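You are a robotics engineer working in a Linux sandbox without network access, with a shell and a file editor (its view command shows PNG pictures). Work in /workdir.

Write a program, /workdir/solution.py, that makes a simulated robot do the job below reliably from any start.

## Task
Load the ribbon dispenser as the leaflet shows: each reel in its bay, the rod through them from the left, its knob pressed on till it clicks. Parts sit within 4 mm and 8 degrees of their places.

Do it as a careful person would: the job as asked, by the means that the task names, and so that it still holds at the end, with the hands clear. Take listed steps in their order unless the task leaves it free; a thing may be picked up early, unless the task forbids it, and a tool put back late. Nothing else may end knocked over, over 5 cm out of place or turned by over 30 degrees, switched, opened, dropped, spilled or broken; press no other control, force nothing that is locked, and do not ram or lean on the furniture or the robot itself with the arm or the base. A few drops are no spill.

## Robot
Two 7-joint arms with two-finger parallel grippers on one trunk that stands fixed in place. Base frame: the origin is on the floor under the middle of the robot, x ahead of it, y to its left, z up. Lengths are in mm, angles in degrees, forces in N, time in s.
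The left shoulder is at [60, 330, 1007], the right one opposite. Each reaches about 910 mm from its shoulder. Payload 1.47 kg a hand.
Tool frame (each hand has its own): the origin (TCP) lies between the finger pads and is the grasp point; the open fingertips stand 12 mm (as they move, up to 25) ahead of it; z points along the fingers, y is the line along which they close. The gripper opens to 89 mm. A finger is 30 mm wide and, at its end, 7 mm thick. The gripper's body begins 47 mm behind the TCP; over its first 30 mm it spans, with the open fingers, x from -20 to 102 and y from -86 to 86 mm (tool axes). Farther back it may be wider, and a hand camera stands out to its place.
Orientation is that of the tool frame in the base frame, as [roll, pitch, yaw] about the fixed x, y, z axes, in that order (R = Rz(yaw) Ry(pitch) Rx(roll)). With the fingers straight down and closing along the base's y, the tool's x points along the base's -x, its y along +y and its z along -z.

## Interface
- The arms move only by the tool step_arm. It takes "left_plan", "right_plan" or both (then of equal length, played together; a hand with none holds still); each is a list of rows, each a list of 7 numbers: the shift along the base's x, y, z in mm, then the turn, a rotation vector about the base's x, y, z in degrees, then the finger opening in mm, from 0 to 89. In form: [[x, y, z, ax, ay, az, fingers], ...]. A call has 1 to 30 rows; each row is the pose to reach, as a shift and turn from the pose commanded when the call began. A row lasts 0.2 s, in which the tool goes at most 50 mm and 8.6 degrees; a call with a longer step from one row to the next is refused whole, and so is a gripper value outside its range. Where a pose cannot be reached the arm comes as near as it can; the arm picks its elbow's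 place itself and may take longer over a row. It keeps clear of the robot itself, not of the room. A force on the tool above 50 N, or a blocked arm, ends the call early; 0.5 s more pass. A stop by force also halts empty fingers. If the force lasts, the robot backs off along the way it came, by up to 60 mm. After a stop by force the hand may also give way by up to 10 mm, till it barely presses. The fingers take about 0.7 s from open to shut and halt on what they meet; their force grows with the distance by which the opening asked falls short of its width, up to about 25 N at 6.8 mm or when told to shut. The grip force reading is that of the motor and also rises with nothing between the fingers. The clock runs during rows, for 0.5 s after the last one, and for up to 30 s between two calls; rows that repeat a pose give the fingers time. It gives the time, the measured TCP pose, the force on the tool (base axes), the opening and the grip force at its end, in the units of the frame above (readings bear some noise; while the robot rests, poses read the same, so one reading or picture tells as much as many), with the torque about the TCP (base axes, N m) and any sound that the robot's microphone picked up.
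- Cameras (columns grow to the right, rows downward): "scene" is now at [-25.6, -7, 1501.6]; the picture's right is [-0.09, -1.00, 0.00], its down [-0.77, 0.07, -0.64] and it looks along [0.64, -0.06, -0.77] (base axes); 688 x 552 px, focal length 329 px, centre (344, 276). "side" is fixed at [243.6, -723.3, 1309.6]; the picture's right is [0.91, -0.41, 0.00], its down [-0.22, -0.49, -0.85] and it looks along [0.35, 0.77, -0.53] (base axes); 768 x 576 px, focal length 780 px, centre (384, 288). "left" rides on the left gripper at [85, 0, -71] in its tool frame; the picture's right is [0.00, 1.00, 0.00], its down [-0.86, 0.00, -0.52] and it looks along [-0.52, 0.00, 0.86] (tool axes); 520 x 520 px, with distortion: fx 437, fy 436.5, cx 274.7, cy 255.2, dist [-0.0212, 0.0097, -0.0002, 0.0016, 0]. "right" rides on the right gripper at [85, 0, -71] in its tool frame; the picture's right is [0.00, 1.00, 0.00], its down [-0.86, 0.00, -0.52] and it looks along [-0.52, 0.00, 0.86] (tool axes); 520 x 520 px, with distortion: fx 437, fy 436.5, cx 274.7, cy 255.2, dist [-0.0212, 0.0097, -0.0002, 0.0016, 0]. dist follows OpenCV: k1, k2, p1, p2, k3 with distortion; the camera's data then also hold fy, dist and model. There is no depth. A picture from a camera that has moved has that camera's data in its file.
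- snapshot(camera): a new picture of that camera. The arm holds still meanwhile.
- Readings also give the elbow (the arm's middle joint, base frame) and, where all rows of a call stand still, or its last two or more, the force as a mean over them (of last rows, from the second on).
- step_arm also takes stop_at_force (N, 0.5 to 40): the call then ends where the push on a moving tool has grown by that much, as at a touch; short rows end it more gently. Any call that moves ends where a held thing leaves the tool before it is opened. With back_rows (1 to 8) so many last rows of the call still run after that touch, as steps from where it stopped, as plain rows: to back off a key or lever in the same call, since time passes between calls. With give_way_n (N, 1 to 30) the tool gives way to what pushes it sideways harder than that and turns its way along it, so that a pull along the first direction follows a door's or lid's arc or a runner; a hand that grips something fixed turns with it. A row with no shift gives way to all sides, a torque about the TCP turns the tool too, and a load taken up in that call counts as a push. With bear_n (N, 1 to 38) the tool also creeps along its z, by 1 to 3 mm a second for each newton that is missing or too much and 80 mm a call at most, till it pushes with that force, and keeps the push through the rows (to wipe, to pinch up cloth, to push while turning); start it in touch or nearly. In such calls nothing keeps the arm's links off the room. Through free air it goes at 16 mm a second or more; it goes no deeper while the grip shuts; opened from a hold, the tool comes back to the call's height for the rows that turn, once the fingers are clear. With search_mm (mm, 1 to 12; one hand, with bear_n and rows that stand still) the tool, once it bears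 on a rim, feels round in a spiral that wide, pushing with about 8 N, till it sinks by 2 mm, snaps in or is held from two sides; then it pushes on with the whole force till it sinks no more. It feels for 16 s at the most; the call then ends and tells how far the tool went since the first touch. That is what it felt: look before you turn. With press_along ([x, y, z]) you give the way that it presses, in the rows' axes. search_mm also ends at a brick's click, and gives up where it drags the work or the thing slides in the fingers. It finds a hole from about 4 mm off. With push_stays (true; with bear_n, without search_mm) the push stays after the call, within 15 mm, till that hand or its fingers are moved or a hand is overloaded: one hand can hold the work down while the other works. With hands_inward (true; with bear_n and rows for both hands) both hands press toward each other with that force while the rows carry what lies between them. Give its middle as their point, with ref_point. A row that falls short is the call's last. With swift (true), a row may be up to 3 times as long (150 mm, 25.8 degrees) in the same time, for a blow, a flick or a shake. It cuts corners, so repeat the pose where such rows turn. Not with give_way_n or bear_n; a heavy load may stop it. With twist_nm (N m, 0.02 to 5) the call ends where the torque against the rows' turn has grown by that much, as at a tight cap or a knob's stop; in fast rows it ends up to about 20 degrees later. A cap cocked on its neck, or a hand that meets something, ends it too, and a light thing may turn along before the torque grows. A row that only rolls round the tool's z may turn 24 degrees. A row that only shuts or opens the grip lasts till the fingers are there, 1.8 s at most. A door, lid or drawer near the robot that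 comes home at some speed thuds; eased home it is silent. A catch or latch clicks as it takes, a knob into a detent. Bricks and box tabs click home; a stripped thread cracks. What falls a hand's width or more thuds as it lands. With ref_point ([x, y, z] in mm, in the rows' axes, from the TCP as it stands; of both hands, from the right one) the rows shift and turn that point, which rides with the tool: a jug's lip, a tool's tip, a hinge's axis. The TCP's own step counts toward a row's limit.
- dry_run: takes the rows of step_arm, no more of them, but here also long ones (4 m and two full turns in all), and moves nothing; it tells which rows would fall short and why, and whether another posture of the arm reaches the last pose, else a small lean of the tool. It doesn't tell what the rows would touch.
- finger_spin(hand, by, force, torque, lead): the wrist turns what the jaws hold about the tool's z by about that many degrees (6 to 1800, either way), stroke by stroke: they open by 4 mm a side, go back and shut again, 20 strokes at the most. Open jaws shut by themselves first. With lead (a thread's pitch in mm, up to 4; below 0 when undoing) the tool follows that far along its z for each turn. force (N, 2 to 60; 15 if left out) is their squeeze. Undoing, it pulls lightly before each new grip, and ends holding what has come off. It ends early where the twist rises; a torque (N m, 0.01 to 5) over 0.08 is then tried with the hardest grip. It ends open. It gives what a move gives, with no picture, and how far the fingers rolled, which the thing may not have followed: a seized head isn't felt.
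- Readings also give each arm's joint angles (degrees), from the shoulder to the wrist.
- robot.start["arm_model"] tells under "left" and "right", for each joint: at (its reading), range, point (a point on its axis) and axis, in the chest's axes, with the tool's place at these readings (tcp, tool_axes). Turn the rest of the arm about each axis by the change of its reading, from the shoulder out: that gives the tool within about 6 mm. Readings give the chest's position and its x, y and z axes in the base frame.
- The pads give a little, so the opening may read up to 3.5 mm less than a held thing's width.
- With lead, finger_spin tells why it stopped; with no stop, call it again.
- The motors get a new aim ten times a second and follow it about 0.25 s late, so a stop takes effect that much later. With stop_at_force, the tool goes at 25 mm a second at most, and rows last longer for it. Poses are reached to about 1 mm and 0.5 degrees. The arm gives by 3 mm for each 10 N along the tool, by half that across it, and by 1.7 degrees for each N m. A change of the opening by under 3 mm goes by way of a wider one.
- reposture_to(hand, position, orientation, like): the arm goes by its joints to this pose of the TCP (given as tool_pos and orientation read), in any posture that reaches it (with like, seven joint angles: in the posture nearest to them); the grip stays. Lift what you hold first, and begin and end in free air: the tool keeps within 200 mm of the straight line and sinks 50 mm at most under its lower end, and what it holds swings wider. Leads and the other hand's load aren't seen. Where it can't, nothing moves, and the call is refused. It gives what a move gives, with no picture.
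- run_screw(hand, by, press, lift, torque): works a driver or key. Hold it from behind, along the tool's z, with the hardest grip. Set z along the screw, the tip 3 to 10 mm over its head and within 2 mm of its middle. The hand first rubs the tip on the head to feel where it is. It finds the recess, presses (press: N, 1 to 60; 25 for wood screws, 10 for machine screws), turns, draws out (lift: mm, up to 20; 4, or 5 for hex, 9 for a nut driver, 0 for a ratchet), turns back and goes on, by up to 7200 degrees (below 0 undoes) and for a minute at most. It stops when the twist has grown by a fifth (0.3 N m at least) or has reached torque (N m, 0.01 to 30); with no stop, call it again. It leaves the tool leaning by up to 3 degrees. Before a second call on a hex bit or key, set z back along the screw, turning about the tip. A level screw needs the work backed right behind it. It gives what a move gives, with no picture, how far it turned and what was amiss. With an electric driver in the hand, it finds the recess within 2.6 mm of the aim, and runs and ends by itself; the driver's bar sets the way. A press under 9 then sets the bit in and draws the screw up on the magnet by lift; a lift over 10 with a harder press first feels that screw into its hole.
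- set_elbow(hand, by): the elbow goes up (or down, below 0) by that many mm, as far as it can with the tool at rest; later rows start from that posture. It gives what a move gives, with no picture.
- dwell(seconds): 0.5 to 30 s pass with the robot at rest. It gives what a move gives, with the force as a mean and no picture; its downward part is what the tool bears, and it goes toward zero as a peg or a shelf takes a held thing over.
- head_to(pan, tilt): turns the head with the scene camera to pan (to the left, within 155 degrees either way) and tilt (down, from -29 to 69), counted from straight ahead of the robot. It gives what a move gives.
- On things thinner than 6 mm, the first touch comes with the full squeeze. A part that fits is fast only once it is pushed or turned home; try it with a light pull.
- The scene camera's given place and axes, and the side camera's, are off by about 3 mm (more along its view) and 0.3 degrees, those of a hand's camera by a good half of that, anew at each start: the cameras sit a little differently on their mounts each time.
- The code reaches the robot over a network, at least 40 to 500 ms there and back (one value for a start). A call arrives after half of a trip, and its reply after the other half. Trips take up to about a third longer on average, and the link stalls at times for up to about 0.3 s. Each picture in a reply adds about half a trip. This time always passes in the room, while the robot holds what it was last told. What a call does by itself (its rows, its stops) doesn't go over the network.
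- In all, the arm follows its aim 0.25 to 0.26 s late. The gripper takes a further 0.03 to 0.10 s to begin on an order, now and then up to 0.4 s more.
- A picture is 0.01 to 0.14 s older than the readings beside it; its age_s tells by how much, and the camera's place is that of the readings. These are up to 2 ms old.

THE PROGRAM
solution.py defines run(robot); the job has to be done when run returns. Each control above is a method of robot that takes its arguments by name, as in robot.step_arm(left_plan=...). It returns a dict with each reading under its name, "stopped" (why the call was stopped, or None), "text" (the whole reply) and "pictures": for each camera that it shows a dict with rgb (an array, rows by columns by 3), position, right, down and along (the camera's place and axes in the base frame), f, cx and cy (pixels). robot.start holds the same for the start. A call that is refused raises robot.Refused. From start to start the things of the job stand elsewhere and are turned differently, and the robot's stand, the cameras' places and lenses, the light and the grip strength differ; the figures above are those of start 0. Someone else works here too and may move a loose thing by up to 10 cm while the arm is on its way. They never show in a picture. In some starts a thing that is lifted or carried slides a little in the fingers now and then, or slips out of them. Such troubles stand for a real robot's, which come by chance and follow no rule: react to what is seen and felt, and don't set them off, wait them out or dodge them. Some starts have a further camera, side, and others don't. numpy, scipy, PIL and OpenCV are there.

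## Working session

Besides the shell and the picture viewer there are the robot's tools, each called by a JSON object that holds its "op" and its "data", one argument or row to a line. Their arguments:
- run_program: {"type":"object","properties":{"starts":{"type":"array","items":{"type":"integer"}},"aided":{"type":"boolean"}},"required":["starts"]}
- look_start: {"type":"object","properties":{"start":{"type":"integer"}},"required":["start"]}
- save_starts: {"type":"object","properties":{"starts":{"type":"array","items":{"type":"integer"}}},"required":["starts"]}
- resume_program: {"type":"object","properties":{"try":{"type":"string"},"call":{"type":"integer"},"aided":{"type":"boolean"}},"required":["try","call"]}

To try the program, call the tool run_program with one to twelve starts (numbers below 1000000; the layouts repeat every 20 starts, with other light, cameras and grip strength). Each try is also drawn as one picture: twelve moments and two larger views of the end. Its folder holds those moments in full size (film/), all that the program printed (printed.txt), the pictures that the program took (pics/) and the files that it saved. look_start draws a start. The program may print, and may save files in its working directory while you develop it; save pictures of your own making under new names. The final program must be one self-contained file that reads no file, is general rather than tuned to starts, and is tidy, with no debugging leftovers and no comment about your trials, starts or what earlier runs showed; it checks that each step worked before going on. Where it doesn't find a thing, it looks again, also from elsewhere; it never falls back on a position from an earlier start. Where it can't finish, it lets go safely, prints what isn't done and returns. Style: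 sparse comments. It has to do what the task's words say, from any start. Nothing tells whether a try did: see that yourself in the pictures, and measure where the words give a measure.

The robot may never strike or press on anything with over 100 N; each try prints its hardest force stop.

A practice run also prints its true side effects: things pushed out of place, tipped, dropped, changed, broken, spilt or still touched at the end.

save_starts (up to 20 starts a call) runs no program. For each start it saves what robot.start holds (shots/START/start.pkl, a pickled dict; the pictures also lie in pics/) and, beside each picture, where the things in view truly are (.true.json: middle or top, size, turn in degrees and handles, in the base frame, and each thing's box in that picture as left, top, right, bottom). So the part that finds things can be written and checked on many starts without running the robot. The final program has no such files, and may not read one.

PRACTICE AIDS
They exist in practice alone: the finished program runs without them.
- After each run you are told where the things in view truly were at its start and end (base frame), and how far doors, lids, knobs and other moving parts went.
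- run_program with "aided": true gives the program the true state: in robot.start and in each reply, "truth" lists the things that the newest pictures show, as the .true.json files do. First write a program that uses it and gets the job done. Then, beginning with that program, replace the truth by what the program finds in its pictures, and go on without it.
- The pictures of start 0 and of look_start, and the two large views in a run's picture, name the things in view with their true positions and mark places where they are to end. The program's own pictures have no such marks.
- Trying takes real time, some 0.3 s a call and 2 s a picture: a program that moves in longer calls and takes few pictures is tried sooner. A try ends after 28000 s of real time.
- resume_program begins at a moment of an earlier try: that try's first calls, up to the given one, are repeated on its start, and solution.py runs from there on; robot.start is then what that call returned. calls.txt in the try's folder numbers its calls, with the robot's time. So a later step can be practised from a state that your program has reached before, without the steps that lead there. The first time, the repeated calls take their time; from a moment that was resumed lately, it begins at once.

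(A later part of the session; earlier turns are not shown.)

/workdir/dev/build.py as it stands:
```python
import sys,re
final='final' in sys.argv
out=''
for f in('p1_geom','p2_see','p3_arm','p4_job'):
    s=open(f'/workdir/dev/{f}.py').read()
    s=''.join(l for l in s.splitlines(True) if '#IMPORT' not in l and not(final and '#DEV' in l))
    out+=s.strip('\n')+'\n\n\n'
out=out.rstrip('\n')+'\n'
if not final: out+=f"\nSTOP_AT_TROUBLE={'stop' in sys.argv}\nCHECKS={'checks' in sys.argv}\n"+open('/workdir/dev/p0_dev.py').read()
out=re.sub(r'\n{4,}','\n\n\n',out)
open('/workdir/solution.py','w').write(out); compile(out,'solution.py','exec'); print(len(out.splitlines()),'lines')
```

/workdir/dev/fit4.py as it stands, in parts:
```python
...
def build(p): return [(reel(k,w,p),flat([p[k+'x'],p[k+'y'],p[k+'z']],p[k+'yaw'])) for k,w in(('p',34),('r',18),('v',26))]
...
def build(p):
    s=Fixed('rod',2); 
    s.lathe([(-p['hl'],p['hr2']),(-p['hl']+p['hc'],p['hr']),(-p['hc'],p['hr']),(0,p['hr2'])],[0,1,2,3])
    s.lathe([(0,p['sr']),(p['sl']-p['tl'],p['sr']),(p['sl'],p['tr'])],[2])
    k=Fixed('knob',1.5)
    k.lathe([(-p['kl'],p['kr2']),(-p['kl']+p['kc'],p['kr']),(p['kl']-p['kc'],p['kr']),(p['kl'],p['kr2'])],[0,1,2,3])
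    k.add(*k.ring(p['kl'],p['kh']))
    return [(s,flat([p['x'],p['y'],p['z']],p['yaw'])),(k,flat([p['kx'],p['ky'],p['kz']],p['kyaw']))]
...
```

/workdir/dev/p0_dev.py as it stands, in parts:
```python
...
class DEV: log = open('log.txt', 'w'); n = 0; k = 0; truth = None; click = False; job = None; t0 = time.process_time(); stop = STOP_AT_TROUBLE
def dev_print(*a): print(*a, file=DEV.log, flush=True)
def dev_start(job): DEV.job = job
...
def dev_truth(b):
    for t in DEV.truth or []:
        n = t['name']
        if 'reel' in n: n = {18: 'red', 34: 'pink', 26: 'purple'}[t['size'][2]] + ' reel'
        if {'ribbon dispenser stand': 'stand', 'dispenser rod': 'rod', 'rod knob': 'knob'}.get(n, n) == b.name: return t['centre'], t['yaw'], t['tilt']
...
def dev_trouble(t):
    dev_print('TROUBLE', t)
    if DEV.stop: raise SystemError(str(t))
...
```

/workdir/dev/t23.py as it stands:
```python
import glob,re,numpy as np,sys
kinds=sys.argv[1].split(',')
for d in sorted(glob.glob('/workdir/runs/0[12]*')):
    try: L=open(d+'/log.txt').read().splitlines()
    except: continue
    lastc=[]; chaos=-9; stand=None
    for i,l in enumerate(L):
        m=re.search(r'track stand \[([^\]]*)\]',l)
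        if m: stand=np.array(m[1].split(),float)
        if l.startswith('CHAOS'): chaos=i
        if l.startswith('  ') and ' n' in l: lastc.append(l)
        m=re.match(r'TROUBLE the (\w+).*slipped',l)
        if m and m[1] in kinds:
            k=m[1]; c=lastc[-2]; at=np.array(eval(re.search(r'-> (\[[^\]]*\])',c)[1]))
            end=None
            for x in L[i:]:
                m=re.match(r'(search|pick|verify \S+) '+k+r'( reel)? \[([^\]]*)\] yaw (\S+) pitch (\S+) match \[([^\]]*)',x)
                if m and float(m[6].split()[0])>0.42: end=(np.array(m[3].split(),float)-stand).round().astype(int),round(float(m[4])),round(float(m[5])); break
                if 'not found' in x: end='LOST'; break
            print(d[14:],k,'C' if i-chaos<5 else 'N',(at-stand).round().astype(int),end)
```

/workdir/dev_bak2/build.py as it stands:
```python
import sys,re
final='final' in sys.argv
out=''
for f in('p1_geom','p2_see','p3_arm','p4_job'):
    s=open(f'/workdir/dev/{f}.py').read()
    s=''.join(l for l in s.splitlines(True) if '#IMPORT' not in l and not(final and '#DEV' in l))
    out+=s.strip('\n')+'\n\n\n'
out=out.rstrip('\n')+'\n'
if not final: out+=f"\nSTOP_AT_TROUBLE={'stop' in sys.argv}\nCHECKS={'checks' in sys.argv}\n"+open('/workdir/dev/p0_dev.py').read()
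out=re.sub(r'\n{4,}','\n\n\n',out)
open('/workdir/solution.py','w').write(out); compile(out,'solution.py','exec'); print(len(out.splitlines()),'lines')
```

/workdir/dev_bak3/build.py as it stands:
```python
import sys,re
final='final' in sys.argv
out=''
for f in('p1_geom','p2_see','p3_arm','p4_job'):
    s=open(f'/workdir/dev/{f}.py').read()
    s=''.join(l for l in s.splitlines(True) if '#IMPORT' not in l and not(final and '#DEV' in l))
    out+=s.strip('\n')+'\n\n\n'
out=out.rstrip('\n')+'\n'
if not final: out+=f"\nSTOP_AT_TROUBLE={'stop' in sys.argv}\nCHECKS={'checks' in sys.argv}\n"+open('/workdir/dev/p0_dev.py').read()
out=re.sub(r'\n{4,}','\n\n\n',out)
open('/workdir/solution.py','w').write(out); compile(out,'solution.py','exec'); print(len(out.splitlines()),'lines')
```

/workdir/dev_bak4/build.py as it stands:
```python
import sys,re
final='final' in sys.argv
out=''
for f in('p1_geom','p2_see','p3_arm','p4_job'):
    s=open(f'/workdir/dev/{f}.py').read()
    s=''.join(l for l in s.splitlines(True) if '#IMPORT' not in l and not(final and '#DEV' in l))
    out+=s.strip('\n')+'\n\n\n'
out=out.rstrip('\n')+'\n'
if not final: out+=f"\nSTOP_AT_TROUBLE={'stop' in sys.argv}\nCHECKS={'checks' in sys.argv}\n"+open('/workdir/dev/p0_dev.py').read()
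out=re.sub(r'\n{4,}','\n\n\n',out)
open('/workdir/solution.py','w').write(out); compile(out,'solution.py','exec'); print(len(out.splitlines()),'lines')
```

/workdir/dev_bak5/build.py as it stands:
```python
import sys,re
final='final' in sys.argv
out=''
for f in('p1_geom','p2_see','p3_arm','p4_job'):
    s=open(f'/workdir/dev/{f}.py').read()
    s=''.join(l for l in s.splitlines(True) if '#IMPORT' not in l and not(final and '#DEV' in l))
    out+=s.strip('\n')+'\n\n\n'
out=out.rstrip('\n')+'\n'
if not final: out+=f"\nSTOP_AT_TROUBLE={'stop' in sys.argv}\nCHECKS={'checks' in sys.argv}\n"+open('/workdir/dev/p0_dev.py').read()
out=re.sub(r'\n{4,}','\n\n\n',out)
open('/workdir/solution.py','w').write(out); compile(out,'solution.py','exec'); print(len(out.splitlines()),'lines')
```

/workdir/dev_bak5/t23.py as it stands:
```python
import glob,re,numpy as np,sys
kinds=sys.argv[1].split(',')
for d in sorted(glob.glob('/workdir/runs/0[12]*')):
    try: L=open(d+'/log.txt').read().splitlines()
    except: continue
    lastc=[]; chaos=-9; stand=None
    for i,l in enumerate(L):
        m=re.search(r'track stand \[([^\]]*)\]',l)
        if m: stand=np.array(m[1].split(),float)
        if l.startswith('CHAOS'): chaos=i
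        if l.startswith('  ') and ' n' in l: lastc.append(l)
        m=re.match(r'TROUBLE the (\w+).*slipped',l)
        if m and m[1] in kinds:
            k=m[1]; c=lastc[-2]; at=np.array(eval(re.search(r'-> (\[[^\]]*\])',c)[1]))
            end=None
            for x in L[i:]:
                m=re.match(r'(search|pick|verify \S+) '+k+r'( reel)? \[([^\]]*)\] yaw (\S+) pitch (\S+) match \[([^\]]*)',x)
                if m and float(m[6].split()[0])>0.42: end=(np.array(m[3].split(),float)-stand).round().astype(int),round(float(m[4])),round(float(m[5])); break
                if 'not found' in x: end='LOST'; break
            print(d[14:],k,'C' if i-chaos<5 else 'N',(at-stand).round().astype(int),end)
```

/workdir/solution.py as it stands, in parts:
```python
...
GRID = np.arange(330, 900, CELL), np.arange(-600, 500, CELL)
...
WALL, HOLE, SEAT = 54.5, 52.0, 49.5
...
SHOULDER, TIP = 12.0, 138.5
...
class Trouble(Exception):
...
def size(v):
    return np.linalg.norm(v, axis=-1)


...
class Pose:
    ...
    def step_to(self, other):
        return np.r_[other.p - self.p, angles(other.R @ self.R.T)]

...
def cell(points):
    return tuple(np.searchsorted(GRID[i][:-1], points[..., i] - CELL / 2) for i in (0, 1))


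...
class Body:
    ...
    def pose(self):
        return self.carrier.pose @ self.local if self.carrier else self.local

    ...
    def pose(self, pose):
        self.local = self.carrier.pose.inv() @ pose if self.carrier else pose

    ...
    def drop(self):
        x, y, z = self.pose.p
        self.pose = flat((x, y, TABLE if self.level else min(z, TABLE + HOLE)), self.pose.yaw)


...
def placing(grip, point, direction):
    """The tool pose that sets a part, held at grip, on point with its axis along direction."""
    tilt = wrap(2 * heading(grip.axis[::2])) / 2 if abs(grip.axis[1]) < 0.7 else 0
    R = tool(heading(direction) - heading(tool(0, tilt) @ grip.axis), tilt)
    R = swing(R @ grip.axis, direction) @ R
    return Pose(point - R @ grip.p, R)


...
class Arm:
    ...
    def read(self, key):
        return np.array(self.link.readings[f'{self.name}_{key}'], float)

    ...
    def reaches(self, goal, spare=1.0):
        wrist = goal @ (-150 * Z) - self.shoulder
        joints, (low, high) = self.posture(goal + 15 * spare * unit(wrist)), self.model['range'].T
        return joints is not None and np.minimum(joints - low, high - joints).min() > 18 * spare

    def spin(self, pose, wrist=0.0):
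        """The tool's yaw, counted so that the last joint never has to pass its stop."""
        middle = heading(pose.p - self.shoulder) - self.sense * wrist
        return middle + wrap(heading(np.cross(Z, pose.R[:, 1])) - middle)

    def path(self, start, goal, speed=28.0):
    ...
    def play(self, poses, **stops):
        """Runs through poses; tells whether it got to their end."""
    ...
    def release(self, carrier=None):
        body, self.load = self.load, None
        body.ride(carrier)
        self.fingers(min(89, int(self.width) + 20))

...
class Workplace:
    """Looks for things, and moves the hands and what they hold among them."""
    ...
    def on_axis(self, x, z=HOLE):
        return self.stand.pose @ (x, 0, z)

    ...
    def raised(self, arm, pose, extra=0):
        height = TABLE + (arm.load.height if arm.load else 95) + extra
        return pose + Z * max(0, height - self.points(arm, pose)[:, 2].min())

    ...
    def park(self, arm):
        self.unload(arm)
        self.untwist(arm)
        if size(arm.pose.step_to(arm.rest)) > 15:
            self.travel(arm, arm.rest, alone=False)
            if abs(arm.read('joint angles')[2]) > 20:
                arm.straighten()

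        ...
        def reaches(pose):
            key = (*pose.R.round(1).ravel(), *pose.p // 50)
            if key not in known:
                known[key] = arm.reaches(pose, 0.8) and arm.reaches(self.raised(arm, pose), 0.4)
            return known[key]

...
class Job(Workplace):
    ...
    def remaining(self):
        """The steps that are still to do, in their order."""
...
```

```bash
cd /workdir; python dev/t23.py rod; echo; python dev/t23.py red,pink,purple,knob | head -70
```

```text
012_start8 rod N [  7 300 123] (array([  4, 294,  26]), -103, 0)
013_start15 rod N [-23 319  58] (array([-22, 313,  26]), -114, 1)
013_start4 rod N [ -3 218  88] (array([149,  72,  -7]), -94, 4)
013_start8 rod N [  3 219  90] (array([  2, 237,  20]), -95, -4)
016_start19 rod N [ 60 274  79] (array([ 59, 270,  27]), -103, 0)
018_start1044 rod N [ -7 218  92] (array([ -2, 233,  18]), -88, -8)
018_start1044 rod N [ -3 240  86] (array([  93, -240,   30]), 170, 14)
019_start1046 rod N [  1 148  78] None
020_start10 rod C [ -2 165  71] (array([ -1, 162,  32]), -90, 10)
020_start11 rod C [ -2 184  67] (array([ 10, 178,  19]), -95, 14)
020_start12 rod C [  1 115  68] (array([  0, 111,  53]), -91, -1)
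020_start12 rod C [  1 100  70] (array([ 0, 97, 53]), -91, -1)
020_start17 rod C [ -1 157  70] (array([  0, 156,  33]), -90, 10)
020_start18 rod C [ -1 198  71] (array([  5, 196,  18]), -91, -1)
020_start18 rod C [  0 102  72] (array([  0, 100,  52]), -90, -1)
020_start2 rod C [-48 173  71] (array([-47, 174,  20]), -74, 13)
020_start2 rod C [-54 202  36] (array([-49, 187,  19]), -74, -1)
020_start6 rod C [  3 174  69] (array([  3, 169,  30]), -91, 10)
021_start10 rod C [  1 182  70] (array([  1, 176,  12]), -90, 17)
021_start11 rod C [  1 168  72] (array([  1, 166,  31]), -90, 10)
021_start13 rod C [  1 195  69] (array([ 20, 193,  17]), -96, -1)
021_start17 rod N [-63 380  80] (array([-67, 388,  21]), -83, 10)
021_start17 rod C [  0 198  70] (array([  0, 193,  11]), -90, 3)
021_start2 rod C [-52 174  71] (array([-50, 171,  20]), -74, 14)
021_start4 rod C [  0 199  68] (array([-11, 193,  20]), -87, -1)
021_start4 rod N [ -9 200  84] (array([  6, 201,  20]), -91, -1)
021_start6 rod C [  1 184  68] (array([ 10, 177,  19]), -94, 15)
022_start0 rod C [  7 295  78] (array([ 60, 281,  17]), -112, -4)
022_start0 rod C [ -1 183  72] (array([  7, 180,  19]), -93, 14)
022_start1 rod C [ -3 195  73] (array([ 85, 182,   9]), -111, 3)
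022_start1 rod C [ -67 -206   70] (array([ -66, -137,    8]), -91, -5)
022_start15 rod C [  0 125  71] (array([ -1, 124,  48]), -89, 3)
022_start15 rod C [ -1 172  70] (array([ -1, 157,  32]), -89, 10)
022_start16 rod C [  1 196  67] LOST
022_start3 rod C [  1 199  69] (array([ -7, 194,  12]), -89, 3)
022_start3 rod C [  1 197  69] (array([  1, 193,  12]), -91, 4)
022_start4 rod C [ -1 218  68] (array([ -4, 207,  38]), -89, -14)
022_start5 rod C [  3 180  72] (array([  0, 179,  20]), -90, 14)
022_start5 rod C [ 38 333  47] (array([ -9, 361,  10]), -30, -4)
022_start8 rod C [ -1 182  74] (array([ 12, 178,  19]), -96, 15)
022_start8 rod C [-39 296  37] (array([-29, 355,  10]), -92, -3)
022_start9 rod C [ -1 185  68] (array([ -4, 179,  20]), -88, 14)
022_start9 rod C [-65 147  33] (array([-67, 155,  10]), -88, -4)

010_start4 red N [  2 -57 136] (array([ -55, -173,   10]), 86, -89)
011_start4 red N [  0 -46 137] (array([ -52, -166,   10]), 71, -89)
012_start14 pink N [ -1  -6 135] (array([ -30, -127,   18]), 29, -89)
012_start8 pink N [  14 -214  137] (array([   1, -204,   35]), 84, -65)
012_start8 knob N [ -42 -118  124] (array([ 70, -52,   9]), 141, -1)
012_start8 knob N [ 21 -85 132] (array([ 56, -16,  10]), 82, -1)
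013_start14 purple N [ 20 -93 124] (array([ -19, -113,   14]), 108, -89)
013_start4 red N [ -1 -33 126] (array([-46, -85,  18]), 76, -72)
013_start4 red N [-17 -36 136] (array([-92, -83,  10]), 59, -89)
013_start7 red N [   3 -114  120] (array([ -16, -161,   28]), 169, 0)
014_start19 knob N [ 29  67 126] (array([129,  60,   9]), 129, 1)
016_start16 red N [ 14 -63 122] (array([-54, -94,   8]), 96, -90)
016_start16 knob C [ 16 156  81] (array([ 43, 216,  18]), 73, 1)
016_start16 knob C [ 33 210  89] (array([ 38, 216,  18]), 72, 0)
016_start16 knob C [-15 142  85] (array([-43,  96,   8]), 170, 2)
016_start19 knob C [  1  70 126] (array([16, 83,  6]), 97, -1)
016_start19 knob C [  6  92 101] (array([32, 71,  9]), 100, -44)
016_start19 knob C [-41 101 100] (array([-2, 86, 11]), 148, -88)
016_start3 knob C [ -1 -99 121] (array([  2, -83,  10]), 122, -88)
016_start5 knob C [   1 -107  121] (array([ 41, -88,   8]), 92, 1)
016_start5 knob C [  26 -160   82] (array([  33, -146,   11]), 34, 2)
016_start9 knob C [-27 -16 116] (array([-37,  56,  25]), 41, 4)
017_start21 knob N [  2 129 121] (array([ -1, 181,  24]), 78, 9)
017_start33 purple N [ 19 -70 126] (array([  0, -87,  22]), 91, -70)
018_start1048 red N [ 13   0 129] (array([ 19, -99,  14]), 146, -89)
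018_start1054 red N [  3  -8 125] (array([-97, -52,   9]), 77, -89)
019_start1044 red N [  2 -12 128] (array([ -77, -114,   11]), 50, -89)
019_start1044 knob N [   0 -105  120] (array([  90, -216,   10]), 95, 1)
019_start1044 knob N [  89 -226   84] (array([  31, -143,    7]), 104, 2)
019_start1054 purple N [ 10 -66 125] (array([  41, -107,   28]), 122, 0)
020_start10 purple C [  0 -35  73] (array([  0, -29,  49]), 90, 0)
020_start12 pink C [ 0  2 66] (array([ 0,  4, 49]), -90, 0)
020_start18 knob C [ -31 -129   77] (array([ 67, -91,  11]), 21, -1)
020_start2 pink C [  0   2 101] (array([-1,  4, 49]), -74, 0)
020_start2 knob C [-101    3   36] (array([-101,    2,   11]), 19, 1)
020_start3 red C [  2  38 128] (array([ 7, 25, 56]), 88, -16)
020_start3 pink C [ -3 -14 126] LOST
020_start6 red C [ 1 39 71] (array([ 0, 35, 49]), -90, 1)
020_start6 pink C [  0   0 107] (array([ 0,  5, 49]), 90, 0)
021_start7 red N [ -1 -28 126] LOST
022_start0 knob C [   1 -106   71] (array([ -4, -88,   9]), 105, -87)
022_start1 knob C [ -7 182  82] (array([ -6, 190,  23]), 88, 0)
022_start14 purple N [  6 -55 126] LOST
022_start3 knob C [-39 118  64] (array([-35, 118,  10]), 170, 1)
022_start8 pink N [  3 -43 128] (array([ 25, -89,  25]), 90, -71)
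022_start8 knob C [ -39 -135   32] (array([ -37, -141,   10]), 21, 2)
022_start9 knob C [ 52 236  82] (array([ 52, 225,  24]), 103, 11)
023_start14 pink N [ -38 -170  103] (array([ -29, -167,   18]), 112, -89)
023_start7 red N [-50 -88 120] LOST
```

```bash
cd /workdir; cat > dev/exp2.py <<'E'
import sys,subprocess
subprocess.run(['python','/workdir/dev/build.py'])
open('/workdir/solution.py','a').write(f'''
PACES = {sys.argv[1]}; EACH = {sys.argv[2]}; LEFT = collections.Counter(); FIRST = {{}}; RNG = np.random.default_rng(int(time.time() * 1000) % 2 ** 31)
_travel = Workplace.travel
def travel(self, arm, goal, alone=True):
    b = arm.load; name = b and b.name.split()[0]
    if b and name in EACH and LEFT[name] < EACH[name]:
        c = goal @ b.local.p
        target = self.on_axis(-18 - WALL - TIP) if b is self.rod else self.stand.pose @ b.place.p + (self.stand.pose.axis * 30 if b is self.knob else 0)
        if size((c - target)[:2]) < 6 and c[2] > target[2] + 10:
            if name not in FIRST:
                FIRST[name] = b.pose + ((self.stand.pose.p[0] + 60 - b.pose.p[0]) * X if b is self.rod else 0)
            first = FIRST[name]
            opts = [placing(b.local, first.p, s * first.axis) for s in ((1,) if b in (self.rod,) else (1, -1))]
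            opts = sorted([o for o in opts if arm.reaches(o, 0.5)], key=lambda o: abs(arm.spin(o) - arm.spin(goal)))
            if opts and abs(arm.spin(opts[0]) - arm.spin(goal)) < 130:
                start = self.raised(arm, opts[0]); LEFT[name] += 1
                _travel(self, arm, start)
                pace = PACES[RNG.integers(len(PACES))]
                end = self.raised(arm, goal)
                poses = arm.path(arm.aim, end, pace)
                u = RNG.uniform(0.05, 0.95)
                k = int(np.argmin([size(p.p - (start.p + u * (end.p - start.p))) for p in poses]))
                k = max(k - 1, 0)
                if k > 20: arm.play(poses[:k - 18]); poses = poses[k - 18:]; k = 18
                part = poses[:k + 4]; part += part[-1:] * 3
                rows = [[*map(float, arm.aim.step_to(p)), arm.width + 20 if i >= k else 0] for i, p in enumerate(part)]
                self.link('step_arm', **{{f'{{arm.name}}_plan': rows[:30]}})
                at = poses[min(k + 1, len(poses) - 1)] @ b.local.p
                arm.aim = arm.pose; arm.release(); b.drop()
                self.link('dwell', seconds=4); self.park(arm); self.snap()
                t = dev_truth(b)
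                edge = GRID[0][np.argmax(self.distances[:, cell(self.stand.pose.p + 100 * Y)[1]] > 0)]
                dev_print('EXP', pace, name, round(u, 2), 'from', (start @ b.local.p - self.stand.pose.p).round().astype(int), 'at', (at - self.stand.pose.p).round().astype(int), 'end', (np.array(t[0]) - self.stand.pose.p).round().astype(int) if t else 'none', t[2] if t else '', 'edge', round(edge - self.stand.pose.p[0]))
                if not t or t[0][2] < 700:
                    if b in self.reels: self.reels.remove(b); self.bodies.remove(b)
                    else: raise KeyboardInterrupt
                raise Trouble('dropped')
    if b is self.rod and name in EACH and LEFT[name] >= EACH[name]: raise KeyboardInterrupt
    return _travel(self, arm, goal, alone)
Workplace.travel = travel
_snap = Workplace.snap
def snap(self, arm=None):
    DEV.truth = None
    return _snap(self, arm)
Workplace.snap = snap
def run(robot):
    job = Job(robot); dev_start(job); shaken = False; n = 0
    try:
      while n < 10:
        todo = [s for s in job.remaining() if 'reel' not in s[0] or s[0].split()[2] in EACH]
        name, step = todo[0]
        if name.startswith('thread') and 'rod' not in EACH or name.startswith('press'): break
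        try:
            (job.recover if shaken else step)(); shaken = False
        except Trouble as t:
            dev_trouble(t); shaken = True; job.setbacks += 1
            if str(t) != 'dropped': n += 1
            if job.misses > 1:
                b = [r for r in job.reels if r.name in name]
                dev_print('EXP gone', name); job.misses = 0
                if not b: break
                job.reels.remove(b[0]); job.bodies.remove(b[0])
    except KeyboardInterrupt: pass
''')
E
python dev/exp2.py "[22,6]" "{'rod':7}"; python -c "import ast;ast.parse(open('solution.py').read())"
```

```text
1626 lines
```

{"op": "run_program", "data": {
  "starts": [0,1,2,4,5,10,11,12,15,16,17,19],
  "aided": true
}}

```text
start 0: the program ran to its end; ended at 842 s after 295 calls; force stops 0; side effects: dispenser rod is still touched; picture: runs/027_start0/film.png
truly, at the start (base frame, mm): ribbon dispenser stand middle [578.0, -90.0, 774.0], turned -67.0 degrees; satin ribbon reel middle [588.0, -284.0, 777.0], turned -146.0 degrees; satin ribbon reel middle [531.0, -323.0, 777.0], turned -146.0 degrees; satin ribbon reel middle [635.0, -252.0, 777.0], turned -146.0 degrees; dispenser rod middle [549.0, 133.0, 766.0], turned -70.0 degrees; rod knob middle [592.0, 78.0, 764.0], turned 75.0 degrees; rod rest middle [575.0, 123.0, 753.0], turned -103.0 degrees; spool cradle middle [578.0, -291.0, 752.0], turned 34.0 degrees; letter peg middle [475.0, 380.0, 767.0], turned -90.0 degrees; letter peg middle [420.0, 380.0, 767.0], turned -90.0 degrees; letter peg middle [530.0, 380.0, 767.0], turned -90.0 degrees; letter rack middle [475.0, 380.0, 750.0], turned -90.0 degrees
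truly, at the end (base frame, mm): ribbon dispenser stand middle [555.0, -93.0, 774.0], turned -90.0 degrees; satin ribbon reel middle [588.0, -284.0, 777.0], turned -146.0 degrees; satin ribbon reel middle [531.0, -323.0, 777.0], turned -146.0 degrees; satin ribbon reel middle [635.0, -252.0, 777.0], turned -146.0 degrees; dispenser rod middle [594.0, 119.0, 816.0], turned -174.0 degrees; rod knob middle [586.0, 77.0, 764.0], turned -10.0 degrees; rod rest middle [568.0, 125.0, 753.0], turned -100.0 degrees; letter peg middle [530.0, 380.0, 767.0], turned -90.0 degrees; letter peg middle [475.0, 380.0, 767.0], turned -90.0 degrees; letter rack middle [475.0, 380.0, 750.0], turned -90.0 degrees; leaflet middle [794.0, -145.0, 873.0], turned -90.0 degrees; letter peg middle [420.0, 380.0, 767.0], turned -90.0 degrees; spool cradle middle [578.0, -291.0, 752.0], turned 34.0 degrees

start 1: the program ran to its end; ended at 926 s after 257 calls; force stops 0; side effects: none; picture: runs/027_start1/film.png
truly, at the start (base frame, mm): ribbon dispenser stand middle [538.0, 12.0, 774.0], turned 77.0 degrees; satin ribbon reel middle [536.0, -290.0, 777.0], turned -169.0 degrees; satin ribbon reel middle [468.0, -303.0, 777.0], turned -169.0 degrees; satin ribbon reel middle [592.0, -279.0, 777.0], turned -169.0 degrees; dispenser rod middle [476.0, 249.0, 766.0], turned -60.0 degrees; rod knob middle [528.0, 202.0, 764.0], turned 85.0 degrees; rod rest middle [504.0, 244.0, 753.0], turned -93.0 degrees; spool cradle middle [524.0, -292.0, 752.0], turned 11.0 degrees; leaflet middle [734.0, 26.0, 873.0], turned -87.0 degrees; letter peg middle [425.0, 480.0, 767.0], turned -90.0 degrees; letter peg middle [480.0, 480.0, 767.0], turned -90.0 degrees; letter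 peg middle [370.0, 480.0, 767.0], turned -90.0 degrees; letter rack middle [425.0, 480.0, 750.0], turned -90.0 degrees
truly, at the end (base frame, mm): ribbon dispenser stand middle [534.0, 9.0, 774.0], turned -90.0 degrees; satin ribbon reel middle [536.0, -290.0, 777.0], turned -169.0 degrees; satin ribbon reel middle [468.0, -303.0, 777.0], turned -169.0 degrees; satin ribbon reel middle [592.0, -279.0, 777.0], turned -169.0 degrees; dispenser rod middle [603.0, 187.0, 748.0], turned -25.0 degrees; rod knob middle [528.0, 202.0, 764.0], turned 179.0 degrees; rod rest middle [503.0, 244.0, 753.0], turned -92.0 degrees; leaflet middle [734.0, 26.0, 873.0], turned -87.0 degrees; letter peg middle [480.0, 480.0, 767.0], turned -90.0 degrees; letter peg middle [425.0, 480.0, 767.0], turned -90.0 degrees; letter rack middle [425.0, 480.0, 750.0], turned -90.0 degrees; spool cradle middle [524.0, -292.0, 752.0], turned 11.0 degrees; letter peg middle [370.0, 480.0, 767.0], turned -90.0 degrees

start 2: the program ran to its end; ended at 1531 s after 441 calls; force stops 0; side effects: none; picture: runs/027_start2/film.png
truly, at the start (base frame, mm): ribbon dispenser stand middle [617.0, 5.0, 774.0], turned -74.0 degrees; satin ribbon reel middle [596.0, -266.0, 777.0], turned 157.0 degrees; satin ribbon reel middle [533.0, -239.0, 777.0], turned 157.0 degrees; satin ribbon reel middle [648.0, -289.0, 777.0], turned 157.0 degrees; dispenser rod middle [555.0, 210.0, 766.0], turned -67.0 degrees; rod knob middle [600.0, 156.0, 764.0], turned 78.0 degrees; rod rest middle [582.0, 201.0, 753.0], turned -100.0 degrees; letter peg middle [475.0, 480.0, 767.0], turned -90.0 degrees; letter peg middle [420.0, 480.0, 767.0], turned -90.0 degrees; letter peg middle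 [530.0, 480.0, 767.0], turned -90.0 degrees; letter rack middle [475.0, 480.0, 750.0], turned -90.0 degrees
truly, at the end (base frame, mm): ribbon dispenser stand middle [617.0, 5.0, 774.0], turned -74.0 degrees; satin ribbon reel middle [596.0, -266.0, 777.0], turned 157.0 degrees; satin ribbon reel middle [533.0, -239.0, 777.0], turned 157.0 degrees; satin ribbon reel middle [648.0, -289.0, 777.0], turned 157.0 degrees; dispenser rod middle [697.0, 169.0, 748.0], turned -85.0 degrees; rod knob middle [600.0, 156.0, 764.0], turned -11.0 degrees; rod rest middle [582.0, 201.0, 753.0], turned -100.0 degrees; leaflet middle [794.0, -45.0, 873.0], turned -90.0 degrees; letter peg middle [530.0, 480.0, 767.0], turned -90.0 degrees; letter peg middle [475.0, 480.0, 767.0], turned -90.0 degrees; letter rack middle [475.0, 480.0, 750.0], turned -90.0 degrees; spool cradle middle [585.0, -262.0, 752.0], turned -23.0 degrees; letter peg middle [420.0, 480.0, 767.0], turned -90.0 degrees

start 4: the program ran to its end; ended at 898 s after 315 calls; force stops 0; side effects: dispenser rod is still touched; picture: runs/027_start4/film.png
truly, at the start (base frame, mm): ribbon dispenser stand middle [637.0, -80.0, 774.0], turned -31.0 degrees; satin ribbon reel middle [632.0, -266.0, 777.0], turned 176.0 degrees; satin ribbon reel middle [563.0, -261.0, 777.0], turned 176.0 degrees; satin ribbon reel middle [689.0, -269.0, 777.0], turned 176.0 degrees; dispenser rod middle [622.0, 261.0, 766.0], turned -67.0 degrees; rod knob middle [668.0, 208.0, 764.0], turned 77.0 degrees; rod rest middle [649.0, 253.0, 753.0], turned -100.0 degrees; letter peg middle [470.0, 480.0, 767.0], turned -90.0 degrees; letter peg middle [525.0, 480.0, 767.0], turned -90.0 degrees
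truly, at the end (base frame, mm): ribbon dispenser stand middle [621.0, 0.0, 774.0], turned -90.0 degrees; satin ribbon reel middle [632.0, -266.0, 777.0], turned 176.0 degrees; satin ribbon reel middle [563.0, -261.0, 777.0], turned 176.0 degrees; satin ribbon reel middle [689.0, -269.0, 777.0], turned 176.0 degrees; dispenser rod middle [640.0, 230.0, 798.0], turned -6.0 degrees; rod knob middle [667.0, 208.0, 764.0], turned -10.0 degrees; rod rest middle [649.0, 253.0, 753.0], turned -100.0 degrees; letter peg middle [580.0, 480.0, 767.0], turned -90.0 degrees; letter peg middle [525.0, 480.0, 767.0], turned -90.0 degrees; letter rack middle [525.0, 480.0, 750.0], turned -90.0 degrees; letter peg middle [470.0, 480.0, 767.0], turned -90.0 degrees; leaflet middle [845.0, -50.0, 873.0], turned -90.0 degrees; stamp handle middle [625.0, 665.0, 790.0], turned -90.0 degrees; spool cradle middle [620.0, -265.0, 752.0], turned -4.0 degrees; handle rest middle [625.0, 665.0, 749.0], turned -90.0 degrees; peg holder middle [525.0, 665.0, 758.0], turned -90.0 degrees

start 5: the program ran to its end; ended at 1145 s after 379 calls; force stops 0; side effects: dispenser rod is still touched; picture: runs/027_start5/film.png
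truly, at the start (base frame, mm): ribbon dispenser stand middle [628.0, -166.0, 774.0], turned -122.0 degrees; satin ribbon reel middle [652.0, -305.0, 777.0], turned -180.0 degrees; satin ribbon reel middle [583.0, -305.0, 777.0], turned -180.0 degrees; satin ribbon reel middle [709.0, -305.0, 777.0], turned -180.0 degrees; dispenser rod middle [593.0, 96.0, 766.0], turned -46.0 degrees; rod knob middle [655.0, 63.0, 764.0], turned 99.0 degrees; rod rest middle [621.0, 98.0, 753.0], turned -78.0 degrees; letter peg middle [470.0, 430.0, 767.0], turned -90.0 degrees; letter peg middle [525.0, 430.0, 767.0], turned -90.0 degrees; letter rack middle [525.0, 430.0, 750.0], turned -90.0 degrees; letter peg middle [580.0, 430.0, 767.0], turned -90.0 degrees
truly, at the end (base frame, mm): ribbon dispenser stand middle [586.0, -91.0, 774.0], turned -90.0 degrees; satin ribbon reel middle [652.0, -305.0, 777.0], turned -180.0 degrees; satin ribbon reel middle [583.0, -305.0, 777.0], turned -180.0 degrees; satin ribbon reel middle [709.0, -305.0, 777.0], turned -180.0 degrees; dispenser rod middle [623.0, 78.0, 797.0], turned 13.0 degrees; rod knob middle [660.0, 56.0, 764.0], turned -169.0 degrees; rod rest middle [626.0, 94.0, 753.0], turned -79.0 degrees; letter peg middle [580.0, 430.0, 767.0], turned -90.0 degrees; letter peg middle [525.0, 430.0, 767.0], turned -90.0 degrees; letter rack middle [525.0, 430.0, 750.0], turned -90.0 degrees; letter peg middle [470.0, 430.0, 767.0], turned -90.0 degrees; leaflet middle [844.0, -95.0, 873.0], turned -90.0 degrees; spool cradle middle [640.0, -305.0, 752.0], turned 0.0 degrees

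start 10: the program ran to its end; ended at 864 s after 301 calls; force stops 0; side effects: dispenser rod is still touched; picture: runs/027_start10/film.png
truly, at the start (base frame, mm): ribbon dispenser stand middle [695.0, -80.0, 774.0], turned 13.0 degrees; satin ribbon reel middle [699.0, -277.0, 777.0], turned -172.0 degrees; satin ribbon reel middle [631.0, -287.0, 777.0], turned -172.0 degrees; satin ribbon reel middle [756.0, -270.0, 777.0], turned -172.0 degrees; dispenser rod middle [663.0, 158.0, 766.0], turned -47.0 degrees; rod knob middle [724.0, 124.0, 764.0], turned 98.0 degrees; letter peg middle [520.0, 480.0, 767.0], turned -90.0 degrees; letter peg middle [575.0, 480.0, 767.0], turned -90.0 degrees; peg holder middle [575.0, 665.0, 758.0], turned -90.0 degrees; letter rack middle [575.0, 480.0, 750.0], turned -90.0 degrees; letter peg middle [630.0, 480.0, 767.0], turned -90.0 degrees; stamp handle middle [675.0, 665.0, 790.0], turned -90.0 degrees; letter peg middle [520.0, 850.0, 767.0], turned -90.0 degrees
truly, at the end (base frame, mm): ribbon dispenser stand middle [633.0, -40.0, 774.0], turned -90.0 degrees; satin ribbon reel middle [699.0, -277.0, 777.0], turned -172.0 degrees; satin ribbon reel middle [631.0, -287.0, 777.0], turned -172.0 degrees; satin ribbon reel middle [756.0, -270.0, 777.0], turned -172.0 degrees; dispenser rod middle [706.0, 141.0, 800.0], turned -28.0 degrees; rod knob middle [722.0, 125.0, 764.0], turned 10.0 degrees; rod rest middle [690.0, 160.0, 753.0], turned -80.0 degrees; leaflet middle [894.0, -45.0, 873.0], turned -90.0 degrees; letter rack middle [575.0, 480.0, 750.0], turned -90.0 degrees; letter peg middle [520.0, 480.0, 767.0], turned -90.0 degrees

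start 11: the program ran to its end; ended at 764 s after 214 calls; force stops 0; side effects: none; picture: runs/027_start11/film.png
truly, at the start (base frame, mm): ribbon dispenser stand middle [575.0, -163.0, 774.0], turned -32.0 degrees; satin ribbon reel middle [585.0, -344.0, 777.0], turned 175.0 degrees; satin ribbon reel middle [516.0, -338.0, 777.0], turned 175.0 degrees; satin ribbon reel middle [642.0, -349.0, 777.0], turned 175.0 degrees; dispenser rod middle [558.0, 178.0, 766.0], turned -56.0 degrees; rod knob middle [613.0, 134.0, 764.0], turned 89.0 degrees; rod rest middle [586.0, 175.0, 753.0], turned -89.0 degrees
truly, at the end (base frame, mm): ribbon dispenser stand middle [578.0, -62.0, 774.0], turned -90.0 degrees; satin ribbon reel middle [585.0, -344.0, 777.0], turned 175.0 degrees; satin ribbon reel middle [516.0, -338.0, 777.0], turned 175.0 degrees; satin ribbon reel middle [642.0, -349.0, 777.0], turned 175.0 degrees; dispenser rod middle [728.0, 150.0, 748.0], turned -36.0 degrees; rod knob middle [613.0, 134.0, 764.0], turned -153.0 degrees; rod rest middle [586.0, 175.0, 753.0], turned -89.0 degrees; leaflet middle [794.0, -95.0, 873.0], turned -90.0 degrees; letter peg middle [530.0, 430.0, 767.0], turned -90.0 degrees; spool cradle middle [573.0, -343.0, 752.0], turned -5.0 degrees; letter peg middle [475.0, 430.0, 767.0], turned -90.0 degrees; letter rack middle [475.0, 430.0, 750.0], turned -90.0 degrees; letter peg middle [420.0, 430.0, 767.0], turned -90.0 degrees; leaflet middle [763.0, 615.0, 873.0], turned -90.0 degrees

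start 12: the program ran to its end; ended at 372 s after 135 calls; force stops 0; side effects: dispenser rod on the floor; picture: runs/027_start12/film.png
truly, at the start (base frame, mm): ribbon dispenser stand middle [585.0, -148.0, 774.0], turned -56.0 degrees; satin ribbon reel middle [643.0, -370.0, 777.0], turned 156.0 degrees; satin ribbon reel middle [580.0, -342.0, 777.0], turned 156.0 degrees; satin ribbon reel middle [696.0, -393.0, 777.0], turned 156.0 degrees; dispenser rod middle [634.0, 132.0, 766.0], turned -44.0 degrees; rod knob middle [697.0, 101.0, 764.0], turned 101.0 degrees; spool cradle middle [632.0, -365.0, 752.0], turned -24.0 degrees; leaflet middle [845.0, -159.0, 873.0], turned -90.0 degrees; letter peg middle [470.0, 380.0, 767.0], turned -90.0 degrees; letter peg middle [525.0, 380.0, 767.0], turned -90.0 degrees; rod rest middle [662.0, 135.0, 753.0], turned -76.0 degrees
truly, at the end (base frame, mm): ribbon dispenser stand middle [584.0, -56.0, 774.0], turned -90.0 degrees; satin ribbon reel middle [643.0, -370.0, 777.0], turned 156.0 degrees; satin ribbon reel middle [580.0, -342.0, 777.0], turned 156.0 degrees; satin ribbon reel middle [696.0, -393.0, 777.0], turned 156.0 degrees; dispenser rod middle [321.0, 53.0, 8.0], turned 10.0 degrees; rod knob middle [696.0, 101.0, 764.0], turned -157.0 degrees; letter peg middle [470.0, 380.0, 767.0], turned -90.0 degrees; letter peg middle [525.0, 380.0, 767.0], turned -90.0 degrees; letter rack middle [525.0, 380.0, 750.0], turned -90.0 degrees; peg holder middle [525.0, 565.0, 758.0], turned -90.0 degrees; letter peg middle [580.0, 380.0, 767.0], turned -90.0 degrees; stamp handle middle [625.0, 565.0, 790.0], turned -90.0 degrees; spool cradle middle [632.0, -365.0, 752.0],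 turned -24.0 degrees; handle rest middle [625.0, 565.0, 749.0], turned -90.0 degrees; letter peg middle [470.0, 750.0, 767.0], turned -90.0 degrees; letter peg middle [525.0, 750.0, 767.0], turned -90.0 degrees

start 15: the program ran to its end; ended at 666 s after 204 calls; force stops 0; side effects: none; picture: runs/027_start15/film.png
truly, at the start (base frame, mm): ribbon dispenser stand middle [592.0, -157.0, 774.0], turned 121.0 degrees; satin ribbon reel middle [598.0, -328.0, 777.0], turned -169.0 degrees; satin ribbon reel middle [530.0, -342.0, 777.0], turned -169.0 degrees; satin ribbon reel middle [654.0, -317.0, 777.0], turned -169.0 degrees; dispenser rod middle [534.0, 192.0, 766.0], turned -74.0 degrees; rod knob middle [572.0, 134.0, 764.0], turned 70.0 degrees; rod rest middle [559.0, 180.0, 753.0], turned -107.0 degrees; spool cradle middle [586.0, -330.0, 752.0], turned 11.0 degrees; leaflet middle [794.0, -95.0, 873.0], turned -90.0 degrees; letter peg middle [475.0, 430.0, 767.0], turned -90.0 degrees
truly, at the end (base frame, mm): ribbon dispenser stand middle [638.0, -4.0, 774.0], turned -92.0 degrees; satin ribbon reel middle [598.0, -328.0, 777.0], turned -169.0 degrees; satin ribbon reel middle [530.0, -342.0, 777.0], turned -169.0 degrees; satin ribbon reel middle [654.0, -317.0, 777.0], turned -169.0 degrees; dispenser rod middle [703.0, 122.0, 748.0], turned -69.0 degrees; rod knob middle [572.0, 133.0, 764.0], turned 163.0 degrees; rod rest middle [560.0, 180.0, 753.0], turned -107.0 degrees; leaflet middle [794.0, -95.0, 873.0], turned -90.0 degrees; letter peg middle [530.0, 430.0, 767.0], turned -90.0 degrees; spool cradle middle [586.0, -330.0, 752.0], turned 11.0 degrees; letter peg middle [475.0, 430.0, 767.0],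 turned -90.0 degrees; letter rack middle [475.0, 430.0, 750.0], turned -90.0 degrees; letter peg middle [420.0, 430.0, 767.0], turned -90.0 degrees

start 16: the program ran to its end; ended at 910 s after 309 calls; force stops 0; side effects: dispenser rod is still touched; picture: runs/027_start16/film.png
truly, at the start (base frame, mm): ribbon dispenser stand middle [677.0, -28.0, 774.0], turned -53.0 degrees; satin ribbon reel middle [684.0, -276.0, 777.0], turned -158.0 degrees; satin ribbon reel middle [620.0, -301.0, 777.0], turned -158.0 degrees; satin ribbon reel middle [737.0, -255.0, 777.0], turned -158.0 degrees; dispenser rod middle [658.0, 244.0, 766.0], turned -61.0 degrees; rod knob middle [709.0, 196.0, 764.0], turned 84.0 degrees; peg holder middle [575.0, 665.0, 758.0], turned -90.0 degrees; letter peg middle [520.0, 850.0, 767.0], turned -90.0 degrees; letter peg middle [520.0, 480.0, 767.0], turned -90.0 degrees; stamp handle middle [675.0, 665.0, 790.0], turned -90.0 degrees; letter peg middle [575.0, 850.0, 767.0], turned -90.0 degrees; letter peg middle [575.0, 480.0, 767.0], turned -90.0 degrees; letter rack middle [575.0, 850.0, 750.0], turned -90.0 degrees; handle rest middle [675.0, 665.0, 749.0], turned -90.0 degrees; letter rack middle [575.0, 480.0, 750.0], turned -90.0 degrees; letter peg middle [630.0, 850.0, 767.0], turned -90.0 degrees
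truly, at the end (base frame, mm): ribbon dispenser stand middle [638.0, -1.0, 774.0], turned -91.0 degrees; satin ribbon reel middle [684.0, -276.0, 777.0], turned -158.0 degrees; satin ribbon reel middle [620.0, -301.0, 777.0], turned -158.0 degrees; satin ribbon reel middle [737.0, -255.0, 777.0], turned -158.0 degrees; dispenser rod middle [677.0, 237.0, 798.0], turned -173.0 degrees; rod knob middle [711.0, 192.0, 764.0], turned 176.0 degrees; rod rest middle [688.0, 235.0, 753.0], turned -94.0 degrees; letter peg middle [630.0, 480.0, 767.0], turned -90.0 degrees; letter peg middle [575.0, 480.0, 767.0], turned -90.0 degrees; letter rack middle [575.0, 480.0, 750.0], turned -90.0 degrees; letter peg middle [520.0, 480.0, 767.0], turned -90.0 degrees; leaflet middle [873.0, 43.0, 873.0], turned -88.0 degrees; stamp handle middle [675.0, 665.0, 790.0], turned -90.0 degrees; handle rest middle [675.0, 665.0, 749.0], turned -90.0 degrees; peg holder middle [575.0, 665.0, 758.0], turned -90.0 degrees; leaflet middle [863.0, 665.0, 873.0], turned -90.0 degrees

start 17: the program ran to its end; ended at 1337 s after 419 calls; force stops 0; side effects: none; picture: runs/027_start17/film.png
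truly, at the start (base frame, mm): ribbon dispenser stand middle [574.0, -118.0, 774.0], turned -44.0 degrees; satin ribbon reel middle [583.0, -342.0, 777.0], turned 149.0 degrees; satin ribbon reel middle [524.0, -307.0, 777.0], turned 149.0 degrees; satin ribbon reel middle [632.0, -372.0, 777.0], turned 149.0 degrees; dispenser rod middle [549.0, 189.0, 766.0], turned -55.0 degrees; rod knob middle [604.0, 147.0, 764.0], turned 90.0 degrees; rod rest middle [577.0, 187.0, 753.0], turned -88.0 degrees; spool cradle middle [573.0, -336.0, 752.0], turned -31.0 degrees; letter peg middle [420.0, 430.0, 767.0], turned -90.0 degrees; letter peg middle [475.0, 430.0, 767.0], turned -90.0 degrees; letter peg middle [530.0, 430.0, 767.0], turned -90.0 degrees; letter rack middle [475.0, 430.0, 750.0], turned -90.0 degrees; leaflet middle [794.0, -95.0, 873.0], turned -90.0 degrees
truly, at the end (base frame, mm): ribbon dispenser stand middle [570.0, -73.0, 774.0], turned -90.0 degrees; satin ribbon reel middle [583.0, -342.0, 777.0], turned 149.0 degrees; satin ribbon reel middle [524.0, -307.0, 777.0], turned 149.0 degrees; satin ribbon reel middle [632.0, -372.0, 777.0], turned 149.0 degrees; dispenser rod middle [723.0, 162.0, 748.0], turned 109.0 degrees; rod knob middle [603.0, 147.0, 764.0], turned -178.0 degrees; rod rest middle [576.0, 187.0, 753.0], turned -88.0 degrees; leaflet middle [794.0, -95.0, 873.0], turned -90.0 degrees; letter peg middle [530.0, 430.0, 767.0], turned -90.0 degrees; spool cradle middle [573.0, -336.0, 752.0], turned -31.0 degrees; letter peg middle [475.0, 430.0, 767.0], turned -90.0 degrees; letter rack middle [475.0, 430.0, 750.0], turned -90.0 degrees; letter peg middle [420.0, 430.0, 767.0], turned -90.0 degrees

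start 19: the program ran to its end; ended at 322 s after 134 calls; force stops 0; side effects: dispenser rod on the floor; picture: runs/027_start19/film.png
truly, at the start (base frame, mm): ribbon dispenser stand middle [699.0, -42.0, 774.0], turned -136.0 degrees; satin ribbon reel middle [750.0, -219.0, 777.0], turned -180.0 degrees; satin ribbon reel middle [681.0, -220.0, 777.0], turned -180.0 degrees; satin ribbon reel middle [807.0, -219.0, 777.0], turned -180.0 degrees; dispenser rod middle [730.0, 205.0, 766.0], turned -70.0 degrees; rod knob middle [772.0, 149.0, 764.0], turned 74.0 degrees; rod rest middle [756.0, 195.0, 753.0], turned -103.0 degrees; letter peg middle [570.0, 530.0, 767.0], turned -90.0 degrees
truly, at the end (base frame, mm): ribbon dispenser stand middle [682.0, 0.0, 774.0], turned -90.0 degrees; satin ribbon reel middle [750.0, -219.0, 777.0], turned -180.0 degrees; satin ribbon reel middle [681.0, -220.0, 777.0], turned -180.0 degrees; satin ribbon reel middle [807.0, -219.0, 777.0], turned -180.0 degrees; dispenser rod middle [397.0, 99.0, 8.0], turned -137.0 degrees; rod knob middle [772.0, 149.0, 764.0], turned 170.0 degrees; letter peg middle [570.0, 530.0, 767.0], turned -90.0 degrees; letter peg middle [625.0, 530.0, 767.0], turned -90.0 degrees; letter rack middle [625.0, 530.0, 750.0], turned -90.0 degrees; letter peg middle [680.0, 530.0, 767.0], turned -90.0 degrees
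```

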